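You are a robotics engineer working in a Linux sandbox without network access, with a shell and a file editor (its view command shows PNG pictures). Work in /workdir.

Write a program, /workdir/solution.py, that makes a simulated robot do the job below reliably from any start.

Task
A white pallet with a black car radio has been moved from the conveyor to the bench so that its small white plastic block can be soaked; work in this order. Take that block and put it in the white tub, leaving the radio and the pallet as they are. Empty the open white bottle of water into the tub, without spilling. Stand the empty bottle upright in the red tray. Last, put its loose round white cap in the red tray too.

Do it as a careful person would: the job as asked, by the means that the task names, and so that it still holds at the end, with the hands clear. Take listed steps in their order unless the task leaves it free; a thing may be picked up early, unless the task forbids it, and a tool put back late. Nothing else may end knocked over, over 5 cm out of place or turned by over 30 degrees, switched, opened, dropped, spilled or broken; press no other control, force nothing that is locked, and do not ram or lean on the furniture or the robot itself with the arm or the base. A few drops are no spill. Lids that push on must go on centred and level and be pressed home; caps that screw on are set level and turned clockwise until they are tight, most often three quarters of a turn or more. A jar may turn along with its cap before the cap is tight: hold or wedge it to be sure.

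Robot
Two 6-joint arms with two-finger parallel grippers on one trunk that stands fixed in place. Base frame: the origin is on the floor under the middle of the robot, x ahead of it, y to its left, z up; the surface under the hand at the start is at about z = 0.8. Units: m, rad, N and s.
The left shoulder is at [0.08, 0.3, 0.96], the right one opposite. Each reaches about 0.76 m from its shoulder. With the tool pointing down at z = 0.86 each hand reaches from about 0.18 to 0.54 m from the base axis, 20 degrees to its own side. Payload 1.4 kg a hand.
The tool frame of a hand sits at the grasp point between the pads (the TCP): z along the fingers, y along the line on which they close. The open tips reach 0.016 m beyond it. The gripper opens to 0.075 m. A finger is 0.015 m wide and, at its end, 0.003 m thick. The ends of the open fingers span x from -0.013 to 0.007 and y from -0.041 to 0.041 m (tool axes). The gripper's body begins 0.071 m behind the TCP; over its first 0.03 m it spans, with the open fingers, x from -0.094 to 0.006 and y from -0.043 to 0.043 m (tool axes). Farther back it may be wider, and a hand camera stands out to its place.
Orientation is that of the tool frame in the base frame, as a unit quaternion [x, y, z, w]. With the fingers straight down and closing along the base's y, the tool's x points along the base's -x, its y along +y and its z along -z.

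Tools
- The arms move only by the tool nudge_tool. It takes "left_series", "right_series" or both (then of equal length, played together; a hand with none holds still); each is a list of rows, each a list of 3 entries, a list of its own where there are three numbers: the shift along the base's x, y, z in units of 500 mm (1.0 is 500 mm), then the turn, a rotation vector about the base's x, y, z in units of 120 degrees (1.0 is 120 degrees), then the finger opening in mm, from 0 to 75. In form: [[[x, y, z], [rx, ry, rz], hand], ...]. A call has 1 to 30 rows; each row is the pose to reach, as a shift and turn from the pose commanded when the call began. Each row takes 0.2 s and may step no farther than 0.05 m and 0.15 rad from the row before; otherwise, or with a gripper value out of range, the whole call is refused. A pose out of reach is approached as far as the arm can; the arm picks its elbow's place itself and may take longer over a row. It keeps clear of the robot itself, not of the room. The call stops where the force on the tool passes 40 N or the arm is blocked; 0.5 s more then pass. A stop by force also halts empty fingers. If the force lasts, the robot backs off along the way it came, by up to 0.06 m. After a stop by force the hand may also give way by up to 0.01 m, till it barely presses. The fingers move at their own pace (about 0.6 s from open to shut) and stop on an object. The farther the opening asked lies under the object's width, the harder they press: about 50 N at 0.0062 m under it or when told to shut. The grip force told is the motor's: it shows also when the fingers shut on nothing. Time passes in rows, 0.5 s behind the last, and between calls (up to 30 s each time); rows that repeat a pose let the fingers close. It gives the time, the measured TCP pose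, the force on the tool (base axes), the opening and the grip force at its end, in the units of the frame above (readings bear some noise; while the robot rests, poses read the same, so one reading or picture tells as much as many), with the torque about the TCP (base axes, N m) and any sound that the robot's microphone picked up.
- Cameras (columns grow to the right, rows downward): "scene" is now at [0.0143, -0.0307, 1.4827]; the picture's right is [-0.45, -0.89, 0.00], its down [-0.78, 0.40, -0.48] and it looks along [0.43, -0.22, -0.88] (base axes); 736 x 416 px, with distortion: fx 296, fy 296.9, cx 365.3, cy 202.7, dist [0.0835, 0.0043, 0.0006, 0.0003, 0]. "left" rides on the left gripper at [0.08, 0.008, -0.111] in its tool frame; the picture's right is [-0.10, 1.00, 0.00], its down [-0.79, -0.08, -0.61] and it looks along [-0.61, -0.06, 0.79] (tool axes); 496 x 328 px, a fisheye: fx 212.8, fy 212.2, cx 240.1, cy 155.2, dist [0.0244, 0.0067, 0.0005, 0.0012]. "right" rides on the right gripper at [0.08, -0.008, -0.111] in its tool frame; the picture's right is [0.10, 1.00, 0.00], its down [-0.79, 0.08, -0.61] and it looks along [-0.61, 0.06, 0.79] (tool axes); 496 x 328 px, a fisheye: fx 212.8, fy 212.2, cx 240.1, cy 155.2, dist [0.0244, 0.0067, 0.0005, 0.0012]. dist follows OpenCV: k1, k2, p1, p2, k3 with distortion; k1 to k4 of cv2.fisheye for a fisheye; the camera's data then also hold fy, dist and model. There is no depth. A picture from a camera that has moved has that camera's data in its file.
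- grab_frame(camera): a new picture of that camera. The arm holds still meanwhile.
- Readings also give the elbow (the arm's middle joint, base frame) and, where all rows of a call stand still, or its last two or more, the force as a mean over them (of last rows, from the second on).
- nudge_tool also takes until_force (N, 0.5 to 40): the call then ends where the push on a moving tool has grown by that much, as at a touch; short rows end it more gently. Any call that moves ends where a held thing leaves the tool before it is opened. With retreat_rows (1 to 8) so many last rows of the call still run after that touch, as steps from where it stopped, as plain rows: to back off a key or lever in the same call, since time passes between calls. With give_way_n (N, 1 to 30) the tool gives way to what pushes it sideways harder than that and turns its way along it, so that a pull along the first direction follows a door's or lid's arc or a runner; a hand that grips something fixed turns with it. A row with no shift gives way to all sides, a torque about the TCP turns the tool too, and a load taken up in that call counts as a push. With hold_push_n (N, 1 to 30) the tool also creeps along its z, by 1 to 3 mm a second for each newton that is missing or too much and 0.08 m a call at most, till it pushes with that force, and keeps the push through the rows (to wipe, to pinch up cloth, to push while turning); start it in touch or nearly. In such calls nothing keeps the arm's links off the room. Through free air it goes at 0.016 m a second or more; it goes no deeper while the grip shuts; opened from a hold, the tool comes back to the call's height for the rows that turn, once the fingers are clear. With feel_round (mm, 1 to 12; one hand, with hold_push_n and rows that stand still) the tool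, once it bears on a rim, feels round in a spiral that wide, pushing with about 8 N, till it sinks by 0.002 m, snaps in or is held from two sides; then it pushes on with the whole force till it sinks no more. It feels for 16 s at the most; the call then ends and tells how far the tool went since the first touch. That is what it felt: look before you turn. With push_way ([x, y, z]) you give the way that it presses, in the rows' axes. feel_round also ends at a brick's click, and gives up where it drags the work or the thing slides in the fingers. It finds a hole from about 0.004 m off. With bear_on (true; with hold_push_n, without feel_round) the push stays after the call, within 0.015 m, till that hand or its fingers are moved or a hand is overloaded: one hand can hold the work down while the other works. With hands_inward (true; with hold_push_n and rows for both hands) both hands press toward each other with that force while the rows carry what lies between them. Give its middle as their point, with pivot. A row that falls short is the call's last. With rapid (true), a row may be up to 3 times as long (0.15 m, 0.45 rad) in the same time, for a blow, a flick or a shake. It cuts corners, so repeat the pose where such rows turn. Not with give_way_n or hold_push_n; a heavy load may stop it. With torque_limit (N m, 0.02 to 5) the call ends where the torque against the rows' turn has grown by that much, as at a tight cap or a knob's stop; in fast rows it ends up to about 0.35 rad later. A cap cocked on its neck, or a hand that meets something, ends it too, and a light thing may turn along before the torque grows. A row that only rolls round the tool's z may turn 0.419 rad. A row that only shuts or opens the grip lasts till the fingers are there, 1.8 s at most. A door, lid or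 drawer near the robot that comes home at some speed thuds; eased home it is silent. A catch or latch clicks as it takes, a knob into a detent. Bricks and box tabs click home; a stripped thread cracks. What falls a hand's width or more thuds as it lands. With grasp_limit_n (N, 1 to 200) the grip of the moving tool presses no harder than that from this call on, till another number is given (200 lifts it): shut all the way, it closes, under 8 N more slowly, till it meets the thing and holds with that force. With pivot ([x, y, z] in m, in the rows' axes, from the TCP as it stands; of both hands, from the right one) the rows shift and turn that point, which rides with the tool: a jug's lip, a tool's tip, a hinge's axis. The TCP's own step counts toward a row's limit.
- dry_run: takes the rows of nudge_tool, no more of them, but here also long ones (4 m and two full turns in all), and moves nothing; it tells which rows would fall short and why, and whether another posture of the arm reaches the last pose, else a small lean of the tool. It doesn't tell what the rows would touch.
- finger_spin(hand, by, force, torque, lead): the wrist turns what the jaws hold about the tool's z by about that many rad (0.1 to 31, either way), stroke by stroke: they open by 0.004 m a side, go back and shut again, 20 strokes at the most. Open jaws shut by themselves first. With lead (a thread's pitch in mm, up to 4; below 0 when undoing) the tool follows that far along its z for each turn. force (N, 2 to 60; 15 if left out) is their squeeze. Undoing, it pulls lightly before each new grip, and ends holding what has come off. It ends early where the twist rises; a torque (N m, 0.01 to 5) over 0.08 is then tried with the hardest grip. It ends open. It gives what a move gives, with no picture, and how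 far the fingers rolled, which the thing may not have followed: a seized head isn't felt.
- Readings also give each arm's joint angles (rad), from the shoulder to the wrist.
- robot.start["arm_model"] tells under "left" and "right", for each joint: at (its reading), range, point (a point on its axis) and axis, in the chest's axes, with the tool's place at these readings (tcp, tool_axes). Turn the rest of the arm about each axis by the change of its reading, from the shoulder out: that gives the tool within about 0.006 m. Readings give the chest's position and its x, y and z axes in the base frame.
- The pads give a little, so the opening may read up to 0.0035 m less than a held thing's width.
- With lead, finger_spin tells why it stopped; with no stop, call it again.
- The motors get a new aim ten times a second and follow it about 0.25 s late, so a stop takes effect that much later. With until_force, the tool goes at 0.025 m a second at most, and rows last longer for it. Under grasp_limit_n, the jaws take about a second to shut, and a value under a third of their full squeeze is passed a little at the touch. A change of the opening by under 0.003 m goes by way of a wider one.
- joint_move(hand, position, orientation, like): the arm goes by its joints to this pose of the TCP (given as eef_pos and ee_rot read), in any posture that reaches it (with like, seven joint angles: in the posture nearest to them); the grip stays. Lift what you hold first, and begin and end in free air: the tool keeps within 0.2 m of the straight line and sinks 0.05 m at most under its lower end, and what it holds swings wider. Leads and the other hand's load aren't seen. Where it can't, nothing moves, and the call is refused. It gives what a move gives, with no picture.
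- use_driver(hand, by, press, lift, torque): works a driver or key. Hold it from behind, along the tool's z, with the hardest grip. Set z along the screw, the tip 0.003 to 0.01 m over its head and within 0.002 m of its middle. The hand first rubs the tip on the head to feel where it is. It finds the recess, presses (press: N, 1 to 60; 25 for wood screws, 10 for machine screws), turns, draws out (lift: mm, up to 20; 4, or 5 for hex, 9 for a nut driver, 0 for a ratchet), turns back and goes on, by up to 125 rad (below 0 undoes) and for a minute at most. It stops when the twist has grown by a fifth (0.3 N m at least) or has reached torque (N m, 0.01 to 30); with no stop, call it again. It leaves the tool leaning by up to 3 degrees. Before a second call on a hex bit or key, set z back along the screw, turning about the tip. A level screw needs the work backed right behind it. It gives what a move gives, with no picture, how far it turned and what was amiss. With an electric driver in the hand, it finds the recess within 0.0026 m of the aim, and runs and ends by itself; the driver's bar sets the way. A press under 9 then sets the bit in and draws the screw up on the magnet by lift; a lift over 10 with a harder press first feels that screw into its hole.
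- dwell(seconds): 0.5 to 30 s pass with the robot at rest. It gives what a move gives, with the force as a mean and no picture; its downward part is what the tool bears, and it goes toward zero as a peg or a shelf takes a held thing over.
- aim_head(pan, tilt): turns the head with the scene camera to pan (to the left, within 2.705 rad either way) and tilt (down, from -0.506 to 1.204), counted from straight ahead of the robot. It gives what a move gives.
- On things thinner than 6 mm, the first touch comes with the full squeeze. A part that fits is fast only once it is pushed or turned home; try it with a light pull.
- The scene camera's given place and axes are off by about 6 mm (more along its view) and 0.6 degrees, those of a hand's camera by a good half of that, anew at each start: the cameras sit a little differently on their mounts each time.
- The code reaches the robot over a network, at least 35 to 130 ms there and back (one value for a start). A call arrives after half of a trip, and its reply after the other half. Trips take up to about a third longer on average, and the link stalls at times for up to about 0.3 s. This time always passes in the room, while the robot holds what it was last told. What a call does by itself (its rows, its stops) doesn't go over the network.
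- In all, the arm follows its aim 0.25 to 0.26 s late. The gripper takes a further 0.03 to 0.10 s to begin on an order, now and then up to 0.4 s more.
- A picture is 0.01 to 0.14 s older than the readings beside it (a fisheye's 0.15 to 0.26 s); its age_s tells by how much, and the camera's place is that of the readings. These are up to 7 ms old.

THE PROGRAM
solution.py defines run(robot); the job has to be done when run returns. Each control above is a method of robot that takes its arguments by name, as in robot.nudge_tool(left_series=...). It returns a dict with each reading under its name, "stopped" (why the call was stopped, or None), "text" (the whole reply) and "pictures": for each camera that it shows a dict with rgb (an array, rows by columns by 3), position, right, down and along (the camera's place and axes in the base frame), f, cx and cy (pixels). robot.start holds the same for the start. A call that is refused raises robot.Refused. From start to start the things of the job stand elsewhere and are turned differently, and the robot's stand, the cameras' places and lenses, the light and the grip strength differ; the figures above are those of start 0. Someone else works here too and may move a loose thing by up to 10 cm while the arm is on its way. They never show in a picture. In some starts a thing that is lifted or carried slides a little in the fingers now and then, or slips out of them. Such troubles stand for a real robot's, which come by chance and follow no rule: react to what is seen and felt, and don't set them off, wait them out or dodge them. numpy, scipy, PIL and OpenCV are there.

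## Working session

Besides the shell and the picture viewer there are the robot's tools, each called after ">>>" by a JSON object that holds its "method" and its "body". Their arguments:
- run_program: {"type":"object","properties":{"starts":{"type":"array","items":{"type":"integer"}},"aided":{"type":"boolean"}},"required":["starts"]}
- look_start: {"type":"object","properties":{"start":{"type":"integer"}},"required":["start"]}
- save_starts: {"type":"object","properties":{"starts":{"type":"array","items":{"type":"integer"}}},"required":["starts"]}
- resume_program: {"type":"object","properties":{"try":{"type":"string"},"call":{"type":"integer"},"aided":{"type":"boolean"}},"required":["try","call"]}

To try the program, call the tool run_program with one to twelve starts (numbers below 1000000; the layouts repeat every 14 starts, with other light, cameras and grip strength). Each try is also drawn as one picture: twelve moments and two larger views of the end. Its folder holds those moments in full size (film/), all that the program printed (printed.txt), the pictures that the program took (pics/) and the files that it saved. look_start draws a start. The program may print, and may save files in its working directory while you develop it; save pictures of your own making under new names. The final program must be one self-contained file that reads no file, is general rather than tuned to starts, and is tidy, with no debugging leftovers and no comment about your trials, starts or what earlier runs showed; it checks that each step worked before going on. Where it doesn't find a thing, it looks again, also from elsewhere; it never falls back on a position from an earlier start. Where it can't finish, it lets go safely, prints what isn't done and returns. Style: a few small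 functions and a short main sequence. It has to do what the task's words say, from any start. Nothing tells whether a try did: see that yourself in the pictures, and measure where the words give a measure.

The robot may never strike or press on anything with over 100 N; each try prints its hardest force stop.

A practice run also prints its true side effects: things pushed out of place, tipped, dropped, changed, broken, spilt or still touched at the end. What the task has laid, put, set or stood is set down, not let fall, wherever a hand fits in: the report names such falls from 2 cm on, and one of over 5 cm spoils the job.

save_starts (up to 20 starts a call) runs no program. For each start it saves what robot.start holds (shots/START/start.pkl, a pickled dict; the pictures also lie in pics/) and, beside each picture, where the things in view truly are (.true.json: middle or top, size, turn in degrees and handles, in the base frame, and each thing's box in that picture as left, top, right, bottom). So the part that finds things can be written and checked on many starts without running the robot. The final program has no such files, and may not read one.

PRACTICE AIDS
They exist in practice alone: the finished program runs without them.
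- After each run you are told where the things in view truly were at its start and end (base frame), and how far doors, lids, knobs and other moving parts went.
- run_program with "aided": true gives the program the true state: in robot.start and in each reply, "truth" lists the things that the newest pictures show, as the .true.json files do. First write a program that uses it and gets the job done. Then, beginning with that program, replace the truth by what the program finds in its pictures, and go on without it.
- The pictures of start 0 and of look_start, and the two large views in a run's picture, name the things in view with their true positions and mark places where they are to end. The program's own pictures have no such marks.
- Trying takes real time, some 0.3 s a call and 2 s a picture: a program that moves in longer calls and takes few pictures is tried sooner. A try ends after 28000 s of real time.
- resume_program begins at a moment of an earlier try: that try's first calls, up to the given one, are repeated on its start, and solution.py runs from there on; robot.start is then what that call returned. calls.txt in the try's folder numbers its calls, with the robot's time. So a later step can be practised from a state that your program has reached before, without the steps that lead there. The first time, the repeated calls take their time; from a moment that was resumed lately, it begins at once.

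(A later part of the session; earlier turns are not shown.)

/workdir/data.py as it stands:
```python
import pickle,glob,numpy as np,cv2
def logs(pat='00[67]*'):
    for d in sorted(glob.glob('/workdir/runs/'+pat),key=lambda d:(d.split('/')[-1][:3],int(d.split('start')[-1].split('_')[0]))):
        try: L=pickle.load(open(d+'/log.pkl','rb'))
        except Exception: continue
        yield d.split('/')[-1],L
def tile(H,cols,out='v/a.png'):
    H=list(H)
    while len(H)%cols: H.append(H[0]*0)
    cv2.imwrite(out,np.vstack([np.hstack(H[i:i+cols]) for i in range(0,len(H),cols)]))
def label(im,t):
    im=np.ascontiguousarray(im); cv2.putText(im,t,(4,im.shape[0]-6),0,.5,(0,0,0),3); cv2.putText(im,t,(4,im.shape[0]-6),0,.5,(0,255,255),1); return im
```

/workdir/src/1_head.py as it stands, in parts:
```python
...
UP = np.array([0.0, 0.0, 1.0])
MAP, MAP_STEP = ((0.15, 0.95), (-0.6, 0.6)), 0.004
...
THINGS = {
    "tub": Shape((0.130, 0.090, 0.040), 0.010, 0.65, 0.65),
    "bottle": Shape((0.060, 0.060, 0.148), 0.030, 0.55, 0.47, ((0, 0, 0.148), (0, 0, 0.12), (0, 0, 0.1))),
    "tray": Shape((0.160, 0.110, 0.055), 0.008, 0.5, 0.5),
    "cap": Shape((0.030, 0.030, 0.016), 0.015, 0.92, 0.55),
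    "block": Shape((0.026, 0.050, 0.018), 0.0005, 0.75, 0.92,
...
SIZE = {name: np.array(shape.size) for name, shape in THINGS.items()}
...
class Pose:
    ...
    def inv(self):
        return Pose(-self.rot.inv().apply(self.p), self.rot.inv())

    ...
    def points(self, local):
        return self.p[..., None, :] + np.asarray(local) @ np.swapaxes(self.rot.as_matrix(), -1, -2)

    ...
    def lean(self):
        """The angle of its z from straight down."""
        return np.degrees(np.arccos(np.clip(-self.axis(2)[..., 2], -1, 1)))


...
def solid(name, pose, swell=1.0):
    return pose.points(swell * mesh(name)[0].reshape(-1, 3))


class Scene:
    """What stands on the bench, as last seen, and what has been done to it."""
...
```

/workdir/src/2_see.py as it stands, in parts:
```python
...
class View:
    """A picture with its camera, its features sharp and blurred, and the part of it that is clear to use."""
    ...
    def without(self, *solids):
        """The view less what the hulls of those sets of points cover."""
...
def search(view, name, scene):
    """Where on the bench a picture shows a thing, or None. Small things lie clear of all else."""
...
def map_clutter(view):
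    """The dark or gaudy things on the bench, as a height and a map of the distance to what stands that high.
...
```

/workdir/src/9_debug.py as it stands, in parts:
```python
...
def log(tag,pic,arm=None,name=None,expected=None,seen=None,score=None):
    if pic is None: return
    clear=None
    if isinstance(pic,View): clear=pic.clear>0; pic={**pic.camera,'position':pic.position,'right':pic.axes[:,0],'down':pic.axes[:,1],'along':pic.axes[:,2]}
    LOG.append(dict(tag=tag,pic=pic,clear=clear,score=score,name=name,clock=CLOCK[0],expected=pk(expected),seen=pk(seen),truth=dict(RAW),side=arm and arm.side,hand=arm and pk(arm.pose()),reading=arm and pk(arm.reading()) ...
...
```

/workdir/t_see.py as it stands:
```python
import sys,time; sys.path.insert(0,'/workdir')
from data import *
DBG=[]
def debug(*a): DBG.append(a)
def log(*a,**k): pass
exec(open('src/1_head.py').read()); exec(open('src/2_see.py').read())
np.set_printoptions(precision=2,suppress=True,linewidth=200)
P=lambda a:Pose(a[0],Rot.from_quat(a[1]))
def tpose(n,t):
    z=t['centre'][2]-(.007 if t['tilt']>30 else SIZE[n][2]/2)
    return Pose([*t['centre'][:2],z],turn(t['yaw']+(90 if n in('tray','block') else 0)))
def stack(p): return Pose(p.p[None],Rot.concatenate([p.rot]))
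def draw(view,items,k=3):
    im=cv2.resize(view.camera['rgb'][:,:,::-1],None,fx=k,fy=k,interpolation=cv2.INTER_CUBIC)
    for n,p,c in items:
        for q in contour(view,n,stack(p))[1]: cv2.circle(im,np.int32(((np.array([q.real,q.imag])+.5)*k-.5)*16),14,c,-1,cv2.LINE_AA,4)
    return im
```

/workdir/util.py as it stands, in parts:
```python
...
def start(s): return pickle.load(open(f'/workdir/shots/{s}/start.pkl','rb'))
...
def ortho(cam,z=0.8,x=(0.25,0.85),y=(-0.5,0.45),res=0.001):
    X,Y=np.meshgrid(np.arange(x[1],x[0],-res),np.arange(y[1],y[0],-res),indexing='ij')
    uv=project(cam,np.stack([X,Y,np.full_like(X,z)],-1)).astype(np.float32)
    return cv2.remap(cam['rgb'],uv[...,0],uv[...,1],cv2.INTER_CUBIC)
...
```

View /workdir/runs/008_start0/film.png

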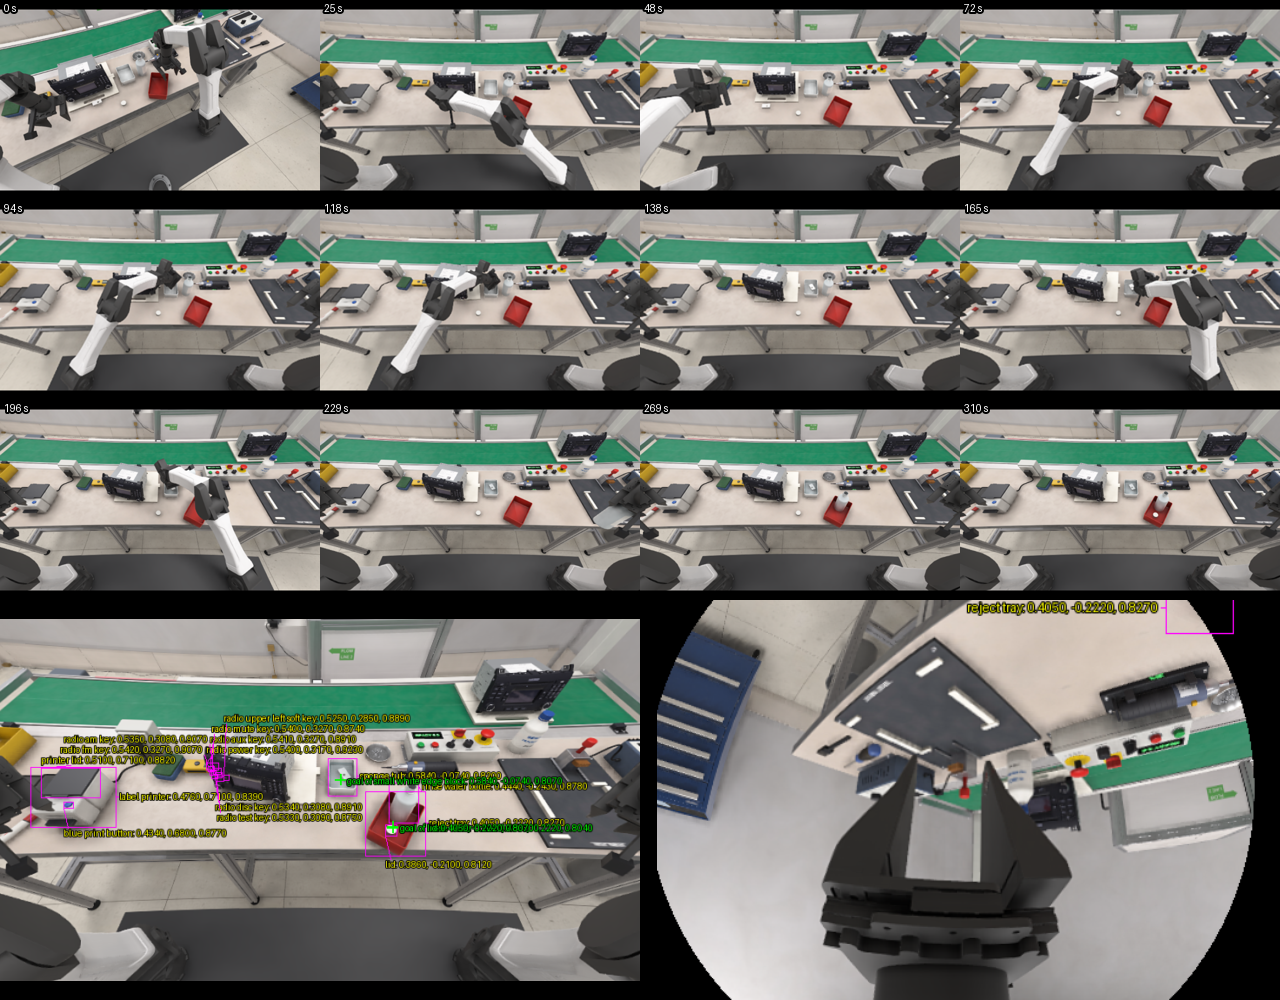

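```bash
cd /workdir; ls runs/008_start0/film; grep -v "search\|camera" runs/008_start11/debug.txt | cut -c1-200 | head -40; python3 - <<'E'
import cv2,glob,numpy as np
from data import *
F=sorted(glob.glob('runs/008_start0/film/*.png'))
H=[cv2.imread(f) for f in F]; print([h.shape for h in H][:3],F)
L=pickle.load(open('runs/008_start0/log.pkl','rb'))
print([(i,l['tag'],l['name'],round(l['clock'])) for i,l in enumerate(L)])
E
```

```text
00_0s.png
01_25s.png
02_48s.png
03_72s.png
04_94s.png
05_118s.png
06_138s.png
07_165s.png
08_196s.png
09_229s.png
10_269s.png
11_310s.png
  [8.2] survey {'tub': (array([ 0.558, -0.044]), 1), 'bottle': (array([ 0.683, -0.059]), 1), 'tray': (array([ 0.483, -0.275]), 107), 'cap': (array([0.445, 0.045]), 6), 'block': (array([0.514, 0.173]),
  [8.2] take block left merit 0.014 heading 0 lean 48
  [8.2] travel [0.05  0.049 0.05 ] [0.39  0.354 0.964]
  [22.9] sight block 1.28 change [-11.3 -10.6 -10.9] offset [-11.3 -10.6 -10.9] twist [-0.5  3.4  3. ]
  [24.9] sight block 1.33 change [ 0.4 -3.4 -1. ] offset [-10.9 -14.  -11.9] twist [-0.5  4.   2.9]
  [27.2] sight block 1.2 change [-0.313 -0.447 -0.622] offset [-11.3 -14.5 -12.5] twist [-0.6  3.5  2.9]
  [29.6] settled [-1.4  0.1 -1.9]
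  [31.6] closed [-0.6  0.3 -1.6] 0.0493
  [33.5] release merit 0.015 heading -69 lean 43
  [33.5] travel [0.02  0.018 0.018] [0.415 0.061 0.891]
  [39.3] sight tub 0.97 change [ 0.1 10.6 -0.8] offset [-11.2  -3.9 -13.3] twist [ 1.2  2.6 -1. ]
  [41.3] sight tub 0.98 change [0.1 7.2 1.3] offset [-11.1   3.3 -12. ] twist [ 1.9  3.  -0.9]
  [45.2] settled [10.  -9.2 14.9]
  [45.2] TROUBLE the left hand does not get to its place
  [45.2] travel [0.006 0.006 0.05 ] [0.314 0.256 0.967]
  [46.2] TRUTH block [0.596, -0.047, 0.817] -> [0.581, -0.037, 0.816] 22
  [49.5] TRUTH tub [0.57, -0.03, 0.82] -> [0.534, 0.015, 0.82] 0
  [53.4] survey {'tub': (array([ 0.525, -0.   ]), 173), 'bottle': (array([ 0.682, -0.059]), 1), 'tray': (array([ 0.482, -0.275]), 107), 'cap': (array([0.444, 0.044]), 3)} shade 0.05429577
  [53.4] release merit 0.016 heading -83 lean 34
  [53.4] travel [0.05  0.024 0.024] [0.359 0.263 0.991]
  [63.5] sight tub 1.13 change [ 4.7 -6.   2.6] offset [-6.4 -2.7 -9.4] twist [ 3.5  2.1 -0.2]
  [65.5] sight tub 1.04 change [ 0.172 -0.351 -1.072] offset [ -6.2  -3.  -10.4] twist [3.5 1.7 0.2]
  [69.4] settled [ 0.355  0.052 -0.094]
  [69.4] foot [ 0.531 -0.006  0.82 ]
  [70.7] TRUTH block [0.539, 0.016, 0.816] -> [0.538, 0.012, 0.811] 45
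  [72.5] travel [0.025 0.025 0.05 ] [0.287 0.288 0.997]
  [80.5] survey {'tub': (array([ 0.525, -0.   ]), 174), 'bottle': (array([ 0.681, -0.059]), 1), 'tray': (array([ 0.483, -0.275]), 107), 'cap': (array([0.445, 0.044]), 4), 'block': (array([ 0.492, -0.0
  [89.5] survey {'tub': (array([0.525, 0.001]), -5), 'bottle': (array([ 0.681, -0.059]), 1), 'tray': (array([ 0.483, -0.275]), 107), 'cap': (array([0.444, 0.044]), 3), 'block': (array([ 0.492, -0.011]
  [89.5] take bottle right merit 0.029 heading 20 lean 65
  [89.5] travel [0.05  0.049 0.049] [ 0.449 -0.306  0.991]
  [103.5] sight bottle 0.63 change [ -8.1 -11.1  19.4] offset [-14.3 -14.1   8.9] twist [-1.3 -1.3  1.7]
  [105.9] sight bottle 0.74 change [-1.324 -1.445  0.117] offset [-15.7 -15.6   9. ] twist [-2.  -1.5  1.3]
  [108.8] sight bottle 0.91 change [-3.7  0.5  1.9] offset [-19.4 -15.   10.9] twist [-1.6 -1.   1.9]
  [111.0] sight bottle 0.9 change [-4.4  1.1 -2.4] offset [-23.8 -13.9   8.5] twist [-1.7 -1.3  1.8]
  [113.4] settled [0.1 0.3 1.9]
  [115.2] closed [1.  0.7 1.8] 0.0588
  [117.2] look -20.0 27.29297522435897 1 0.26 0.02947896049567207
  [117.2] travel [0.041 0.037 0.049] [ 0.55  -0.096  0.97 ]
  [123.4] held 0.92 [-1.  -0.3 -1.8] [-0.  -1.8  0. ]
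  [123.4] sight tub 0.97 change [6.4 6.1 0.6] offset [-17.3  -7.8   9.1] twist [-1.3 -2.1  2.1]
[(400, 640, 3), (400, 640, 3), (400, 640, 3)] ['runs/008_start0/film/00_0s.png', 'runs/008_start0/film/01_25s.png', 'runs/008_start0/film/02_48s.png', 'runs/008_start0/film/03_72s.png', 'runs/008_start0/film/04_94s.png', 'runs/008_start0/film/05_118s.png', 'runs/008_start0/film/06_138s.png', 'runs/008_start0/film/07_165s.png', 'runs/008_start0/film/08_196s.png', 'runs/008_start0/film/09_229s.png', 'runs/008_start0/film/10_269s.png', 'runs/008_start0/film/11_310s.png']
[(0, 'survey', None, 8), (1, 'sight', 'block', 23), (2, 'sight', 'block', 25), (3, 'sight', 'block', 28), (4, 'released', None, 30), (5, 'survey', None, 39), (6, 'sight', 'block', 51), (7, 'sight', 'block', 53), (8, 'sight', 'block', 55), (9, 'final', 'block', 58), (10, 'sight', 'tub', 68), (11, 'survey', None, 81), (12, 'sight', 'tub', 91), (13, 'survey', None, 104), (14, 'sight', 'tub', 114), (15, 'released', None, 120), (16, 'survey', None, 130), (17, 'survey', None, 138), (18, 'sight', 'bottle', 150), (19, 'sight', 'bottle', 153), (20, 'sight', 'bottle', 156), (21, 'sight', 'bottle', 158), (22, 'sight', 'bottle', 160), (23, 'final', 'bottle', 163), (24, 'sight', 'tub', 175), (25, 'sight', 'tub', 178), (26, 'sight', 'tub', 186), (27, 'pourscene', None, 186), (28, 'pouring', None, 196), (29, 'pouring', None, 205), (30, 'survey', None, 221), (31, 'survey', None, 229), (32, 'sight', 'tray', 239), (33, 'sight', 'tray', 242), (34, 'released', None, 254), (35, 'survey', None, 261), (36, 'survey', None, 269), (37, 'sight', 'cap', 283), (38, 'sight', 'cap', 284), (39, 'sight', 'cap', 286), (40, 'final', 'cap', 288), (41, 'sight', 'tray', 298), (42, 'released', None, 302), (43, 'survey', None, 310)]
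```

```bash
cd /workdir; python3 - <<'E'
import cv2,glob,numpy as np
from data import *
F=sorted(glob.glob('runs/008_start0/film/*.png'))
H=[cv2.resize(cv2.imread(F[i])[80:230,190:415],(675,450),interpolation=cv2.INTER_CUBIC) for i in (3,4,5)]
L=pickle.load(open('runs/008_start0/log.pkl','rb'))
H+=[label(cv2.resize(L[i]['pic']['rgb'][:,:,::-1],(675,450)),f'0 {i}') for i in (10,12,14)]
L=pickle.load(open('runs/008_start11/log.pkl','rb'))
H+=[label(cv2.resize(l['pic']['rgb'][:,:,::-1],(675,450)),f'11 {l["clock"]}') for l in L if l['name']=='tub'][:3]
tile(H,3)
E
```

```text
(no output)
```

View /workdir/v/a.png

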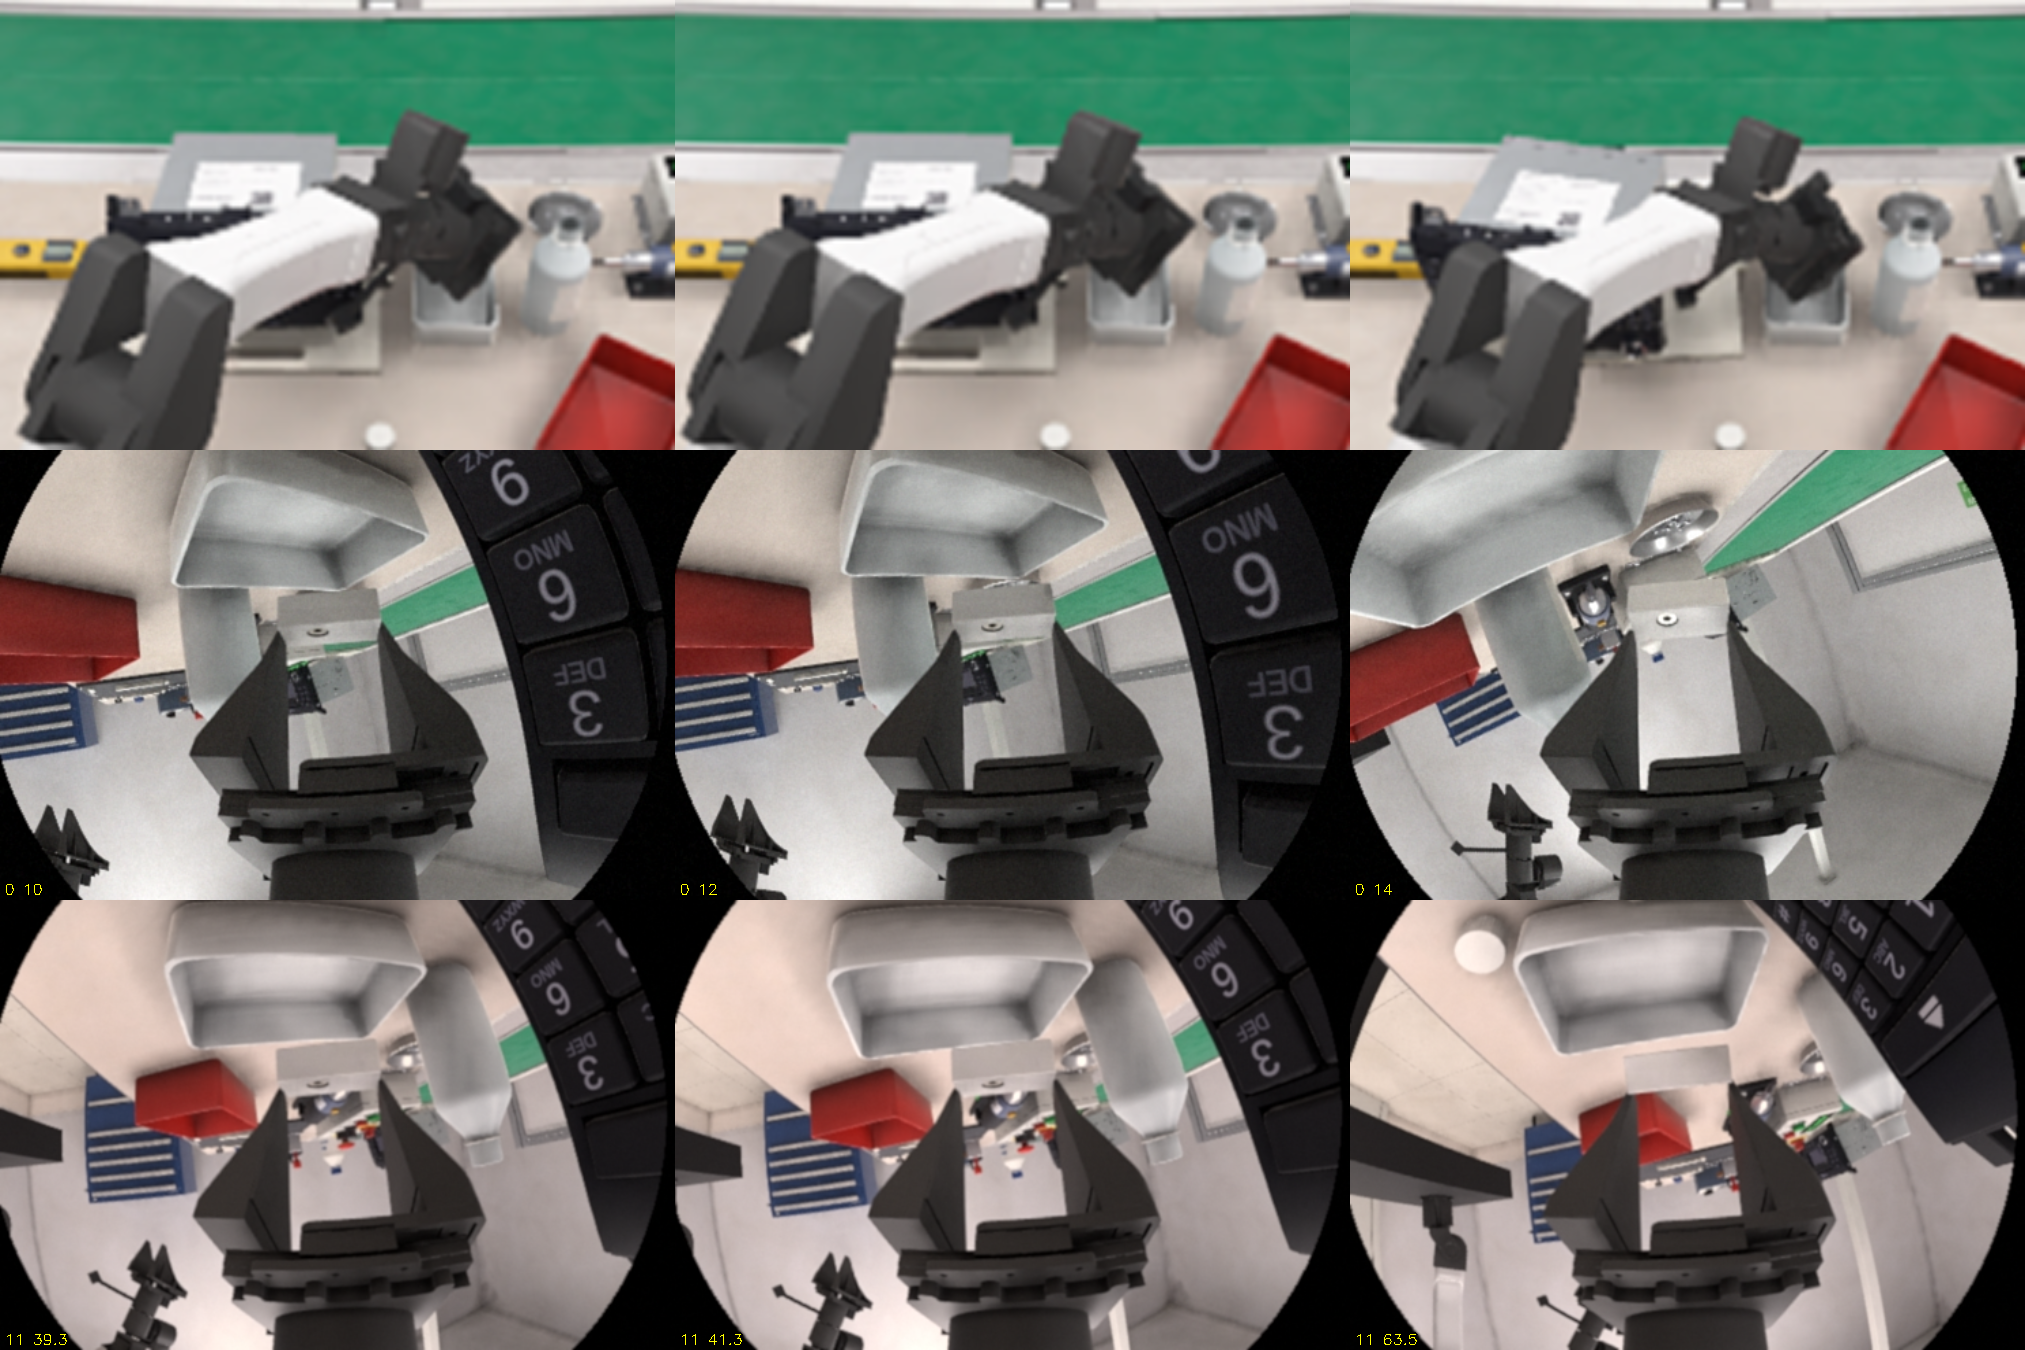

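```bash
cd /workdir; cat > t_radio.py <<'E'
exec(open('t_see.py').read()); exec(open('src/3_arm.py').read())
from util import ortho,start
np.set_printoptions(precision=3,suppress=True)
H=[]
for n,L in logs('008*'):
    l=L[0]; v=View(l['pic']); S=Scene()
    for k in THINGS: S.things[k]=search(v,k,S)
    cl=map_clutter(v.without(*(solid(k,p) for k,p in S.things.items())))
    b=tpose('block',l['truth']['block']); err=S.things['block'].p-b.p; print(n,'map err',err)
    X,Y,res=(.42,.76),(-.14,.34),.0006
    im=ortho(l['pic'],.835,X,Y,res)[:,:,::-1].copy()
    px=lambda p:(int((Y[1]-p[1])/res),int((X[1]-p[0])/res))
    xs,ys=np.meshgrid(np.arange(X[1],X[0],-res),np.arange(Y[1],Y[0],-res),indexing='ij')
    d=ndimage.map_coordinates(cl[0][1],[(xs-MAP[0][0])/MAP_STEP,(ys-MAP[1][0])/MAP_STEP],order=1)
    cv2.drawContours(im,cv2.findContours(np.uint8(d<.001),cv2.RETR_LIST,cv2.CHAIN_APPROX_NONE)[0],-1,(255,0,255),1)
    for dy in (-.106,.106): cv2.circle(im,px(b.p+err+[.048,dy,0]),int(.012/res),(0,255,0),1)
    for m in L:
        if m['name']=='tub' and m['held']=='block':
            h=P(m['seen']); h=P(m['expected'])*h.inv()*P(m['hand']); c=h.points([[.087,.008,-.121]])[0]; cv2.circle(im,px(c),int(.022/res),(0,255,255),1); print('  cam',c-err-b.p,'abs z',c[2])
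    H.append(im)
tile(H,2)
E
OMP_NUM_THREADS=1 python3 t_radio.py; python3 - <<'E'
import json
seen={}
for s in range(20):
  T={}
  for c in ('scene','left','right'):
    for t in json.load(open(f'/workdir/shots/{s}/pics/000_{c}.true.json'))['things']:
        if 'centre' in t: T[t['name']]=t
  b=T['small white edge block']['centre']
  for k,t in T.items():
    if k.startswith('radio') or 'pallet' in k: seen.setdefault(k,[]).append([round(t['centre'][i]-b[i]*(i<2),3) for i in range(3)])
for k,v in seen.items(): print(k,len(v),v[0],v[-1])
E
```

```text
008_start0 map err [ 0.005 -0.006  0.   ]
  cam [ 0.011 -0.09   0.117] abs z 0.9174335146091559
  cam [ 0.018 -0.093  0.112] abs z 0.9121888732304178
  cam [ 0.128 -0.098  0.099] abs z 0.8991580251057183
008_start11 map err [-0.008 -0.019  0.   ]
  cam [ 0.003 -0.07   0.133] abs z 0.932709120709272
  cam [ 0.008 -0.067  0.136] abs z 0.9360291035615786
  cam [ 0.01  -0.041  0.166] abs z 0.9663471596588686
  cam [ 0.003 -0.036  0.166] abs z 0.9659470324174637
radio volume knob 18 [0.048, 0.106, 0.855] [0.048, 0.106, 0.855]
radio mute key 16 [0.06, 0.114, 0.888] [0.06, 0.114, 0.888]
radio aux key 16 [0.062, 0.114, 0.904] [0.062, 0.114, 0.904]
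radio test key 19 [0.058, 0.095, 0.888] [0.058, 0.095, 0.888]
radio fm key 15 [0.064, 0.114, 0.92] [0.064, 0.114, 0.92]
radio disc key 18 [0.06, 0.095, 0.904] [0.06, 0.095, 0.904]
radio am key 19 [0.062, 0.095, 0.92] [0.062, 0.095, 0.92]
radio lower left soft key 18 [0.055, 0.069, 0.881] [0.055, 0.069, 0.881]
radio power key 13 [0.066, 0.104, 0.936] [0.066, 0.104, 0.936]
radio upper left soft key 16 [0.058, 0.069, 0.902] [0.058, 0.069, 0.902]
radio back key 8 [0.049, 0.034, 0.844] [0.049, 0.034, 0.844]
radio seek key 6 [0.048, 0.008, 0.844] [0.048, 0.008, 0.844]
radio tone key 5 [0.049, -0.018, 0.844] [0.049, -0.018, 0.844]
radio lower right soft key 3 [0.055, -0.054, 0.881] [0.055, -0.054, 0.881]
radio upper right soft key 1 [0.058, -0.054, 0.902] [0.058, -0.054, 0.902]
radio star key 1 [0.057, -0.074, 0.882] [0.057, -0.074, 0.882]
radio number seven key 1 [0.058, -0.074, 0.895] [0.058, -0.074, 0.895]
radio number four key 1 [0.06, -0.074, 0.908] [0.06, -0.074, 0.908]
radio number one key 1 [0.062, -0.074, 0.921] [0.062, -0.074, 0.921]
```

View /workdir/v/a.png

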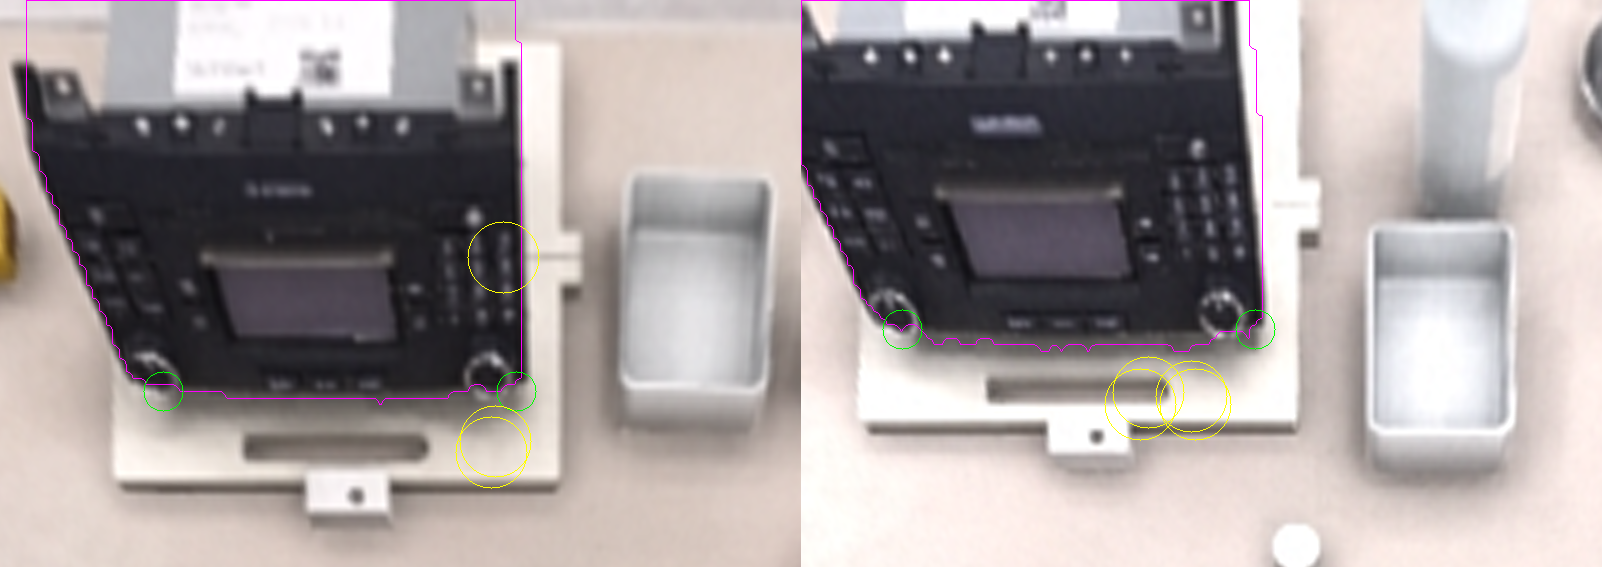

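```bash
cd /workdir; cat > t_bel.py <<'E'
exec(open('t_see.py').read())
np.set_printoptions(precision=1,suppress=True)
for n,L in logs(sys.argv[1]):
    print(n)
    for i,l in enumerate(L):
        if l['tag']=='sight' and l['held']:
            e=P(l['expected']); fix=e*P(l['seen']).inv()*P(l['hand']); t=l['truth'][l['name']]
            err=np.r_[e.p[:2]-t['centre'][:2],0]
            c=(fix*P(l['grip'])).points([SIZE[l['held']][2]/2*UP])[0]-err; T=l['truth'][l['held']]
            print('  ',i,l['clock'],l['name'],l['held'],'score %.2f'%l['score'],'believed-true',(c-T['centre'])*1000,'tilt %.0f'%(180-(fix*P(l['grip'])).lean()),T['tilt'],'width',l['width'])
E
python3 t_bel.py '008*'; python3 - <<'E'
import pickle,cv2,numpy as np
from data import *
L=pickle.load(open('/workdir/runs/008_start0/log.pkl','rb'))
H=[label(cv2.resize(L[i]['pic']['rgb'][90:220,240:420,::-1],None,fx=4,fy=4,interpolation=cv2.INTER_CUBIC),str(i)) for i in (11,13,16)]
im=cv2.imread('/workdir/start0/pics/000_scene.png')
from util import start
H+=[cv2.resize(start(0)['pictures']['scene']['rgb'][150:280,20:200,::-1],None,fx=4,fy=4,interpolation=cv2.INTER_CUBIC)]
H+=[cv2.resize(L[i]['pic']['rgb'][:,:,::-1],(720,520)) for i in (9,15)]
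tile(H,3)
E
```

```text
008_start0
   10 68.2 tub block score 1.02 believed-true [-4.2  0.5 12.6] tilt 12 15 width 0.0491
   12 91.3 tub block score 1.03 believed-true [-4.9 -1.8 13.8] tilt 14 18 width 0.0491
   14 113.8 tub block score 0.75 believed-true [-6.   5.8 18.1] tilt 28 40 width 0.0488
   24 175.0 tub bottle score 1.10 believed-true [-0.7 -5.7  0.9] tilt 35 35 width 0.0573
   25 178.1 tub bottle score 1.05 believed-true [-2.4 -6.4  1.7] tilt 33 34 width 0.0573
   26 186.1 tub bottle score 0.89 believed-true [-4.9 -9.   9.4] tilt 54 53 width 0.0573
   32 239.0 tray bottle score 1.37 believed-true [-4.8 -6.2  1.9] tilt 28 29 width 0.0569
   33 241.8 tray bottle score 1.38 believed-true [-5.6 -6.   1. ] tilt 27 28 width 0.0569
   41 297.9 tray cap score 1.36 believed-true [-1.8  1.  -0.8] tilt 9 6 width 0.0285
008_start11
   5 39.3 tub block score 0.97 believed-true [-0.3 -3.  16.4] tilt 7 6 width 0.0491
   6 41.3 tub block score 0.98 believed-true [-2.9  0.4 18.1] tilt 10 8 width 0.0491
   8 63.5 tub block score 1.13 believed-true [-1.2 -6.8 15.6] tilt 17 29 width 0.0491
   9 65.5 tub block score 1.04 believed-true [-0.9 -7.8 15.2] tilt 18 29 width 0.0491
   18 123.4 tub bottle score 0.97 believed-true [-7.   1.1  5.9] tilt 35 39 width 0.0588
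   19 126.5 tub bottle score 0.98 believed-true [-7.1  0.5  6. ] tilt 38 40 width 0.0588
   20 134.3 tub bottle score 1.20 believed-true [-8.1  2.8  5. ] tilt 53 57 width 0.0588
   26 188.5 tray bottle score 1.37 believed-true [-4.1 -2.7  1. ] tilt 31 30 width 0.058
   27 191.3 tray bottle score 1.37 believed-true [-4.7 -2.8  0.2] tilt 31 30 width 0.058
   34 251.8 tray cap score 1.38 believed-true [-1.9  3.5  1.4] tilt 10 9 width 0.0286
```

View /workdir/v/a.png

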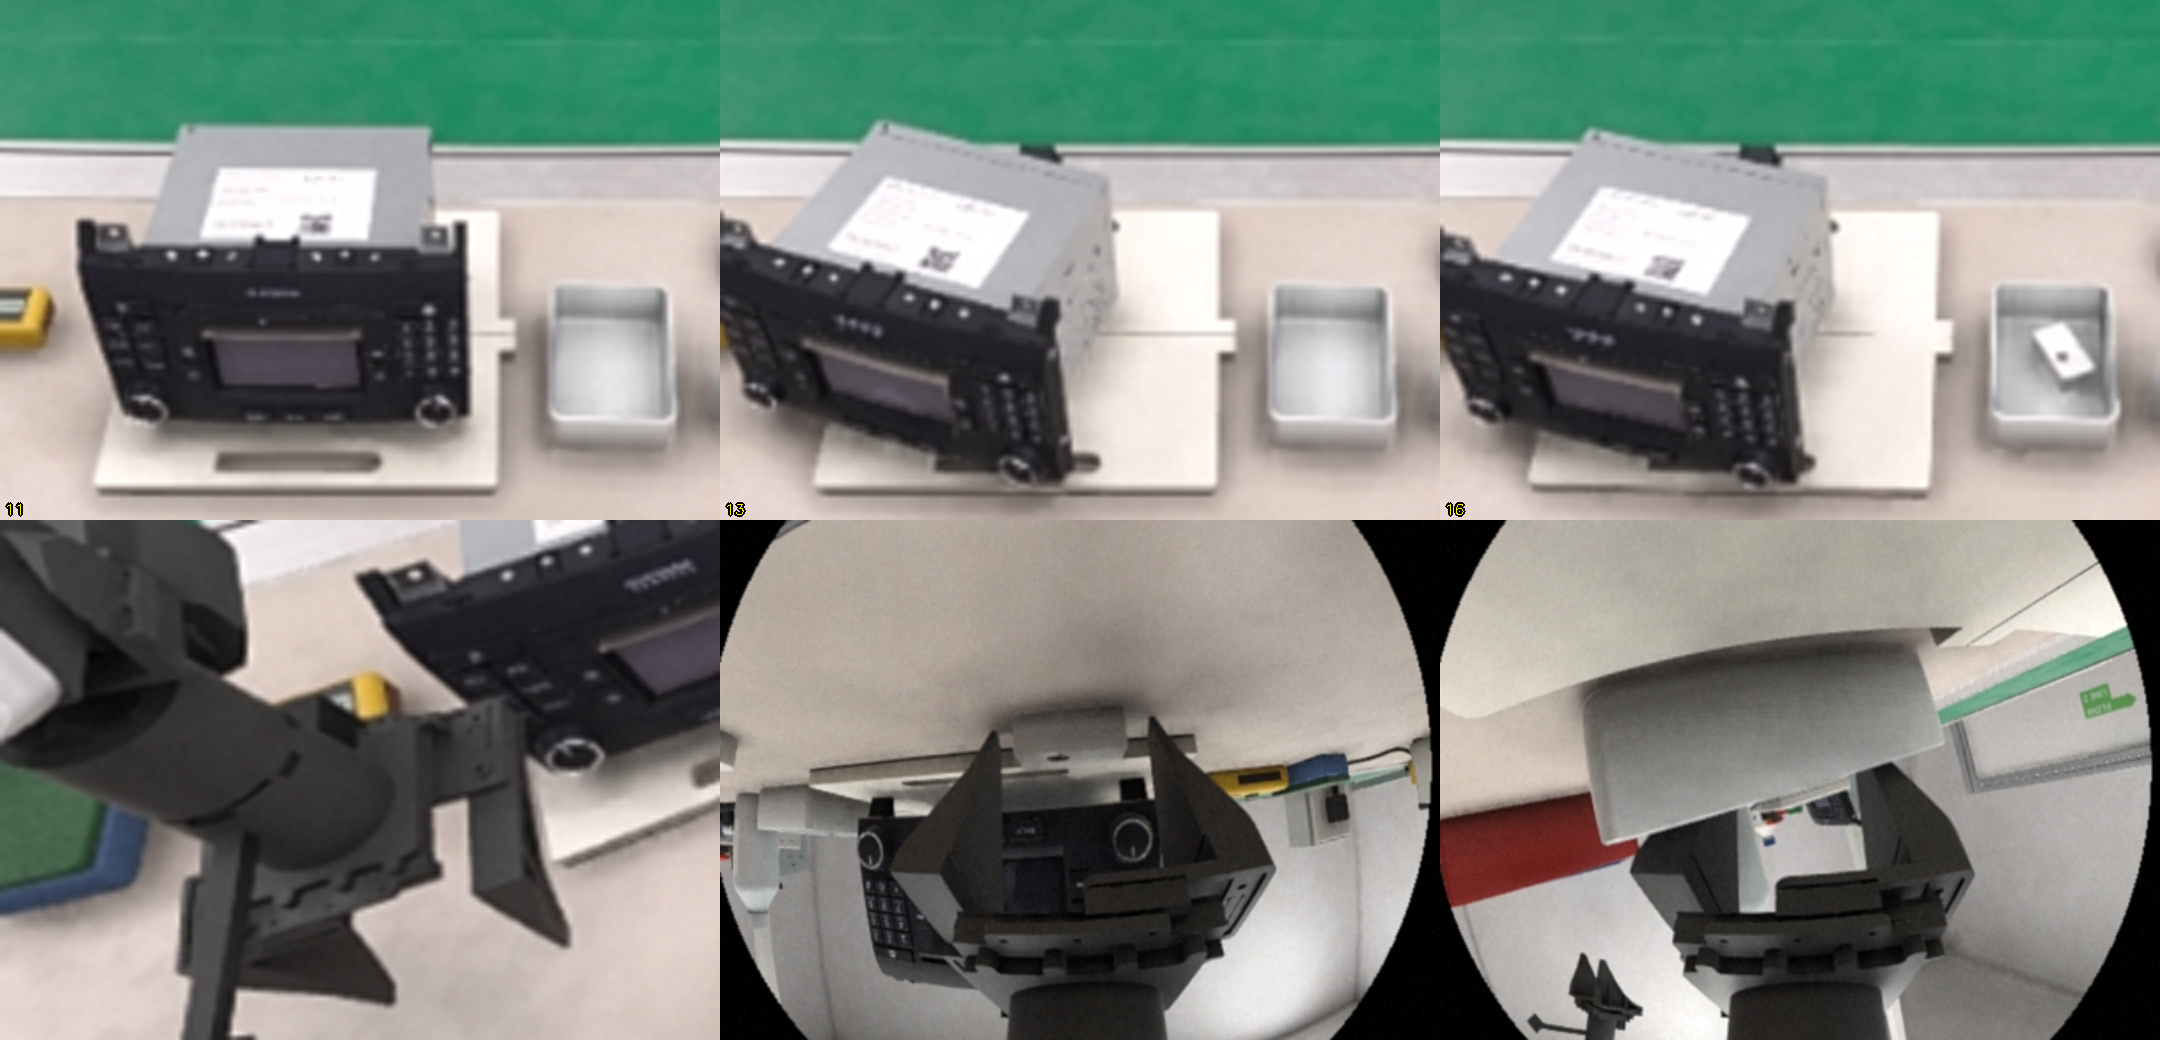

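```bash
cd /workdir; cat > t_slide.py <<'E'
exec(open('t_see.py').read())
np.set_printoptions(precision=1,suppress=True)
H=[]
for n,L in logs('00[67]*'):
    line=n; k=0; ims=[]
    for i,l in enumerate(L):
        if (l['tag']=='final' and l['name']=='block') or l['held']=='block':
            h=P(l['hand']); T=l['truth']['block']; line+=f" | {l['tag'][:3]} {h.rot.inv().apply(np.array(T['centre'])-h.p)*1000} t{T['tilt']}"
            ims.append(label(cv2.resize(l['pic']['rgb'][70:170,170:320,::-1],None,fx=2.5,fy=2.5,interpolation=cv2.INTER_CUBIC),n[4:]+' '+l['tag']))
    print(line,'lean %.0f'%P([l for l in L if l['tag']=='final'][0]['hand']).lean() if ims else '')
    if n[9:] in('3','4','6','7'): H+=ims[-4:]
tile(H,4)
E
python3 t_slide.py
```

```text
006_start0 Traceback (most recent call last):
  File "/workdir/t_slide.py", line 10, in <module>
    print(line,'lean %.0f'%P([l for l in L if l['tag']=='final'][0]['hand']).lean() if ims else '')
                             ~~~~~~~~~~~~~~~~~~~~~~~~~~~~~~~~~~~^^^
IndexError: list index out of range
```

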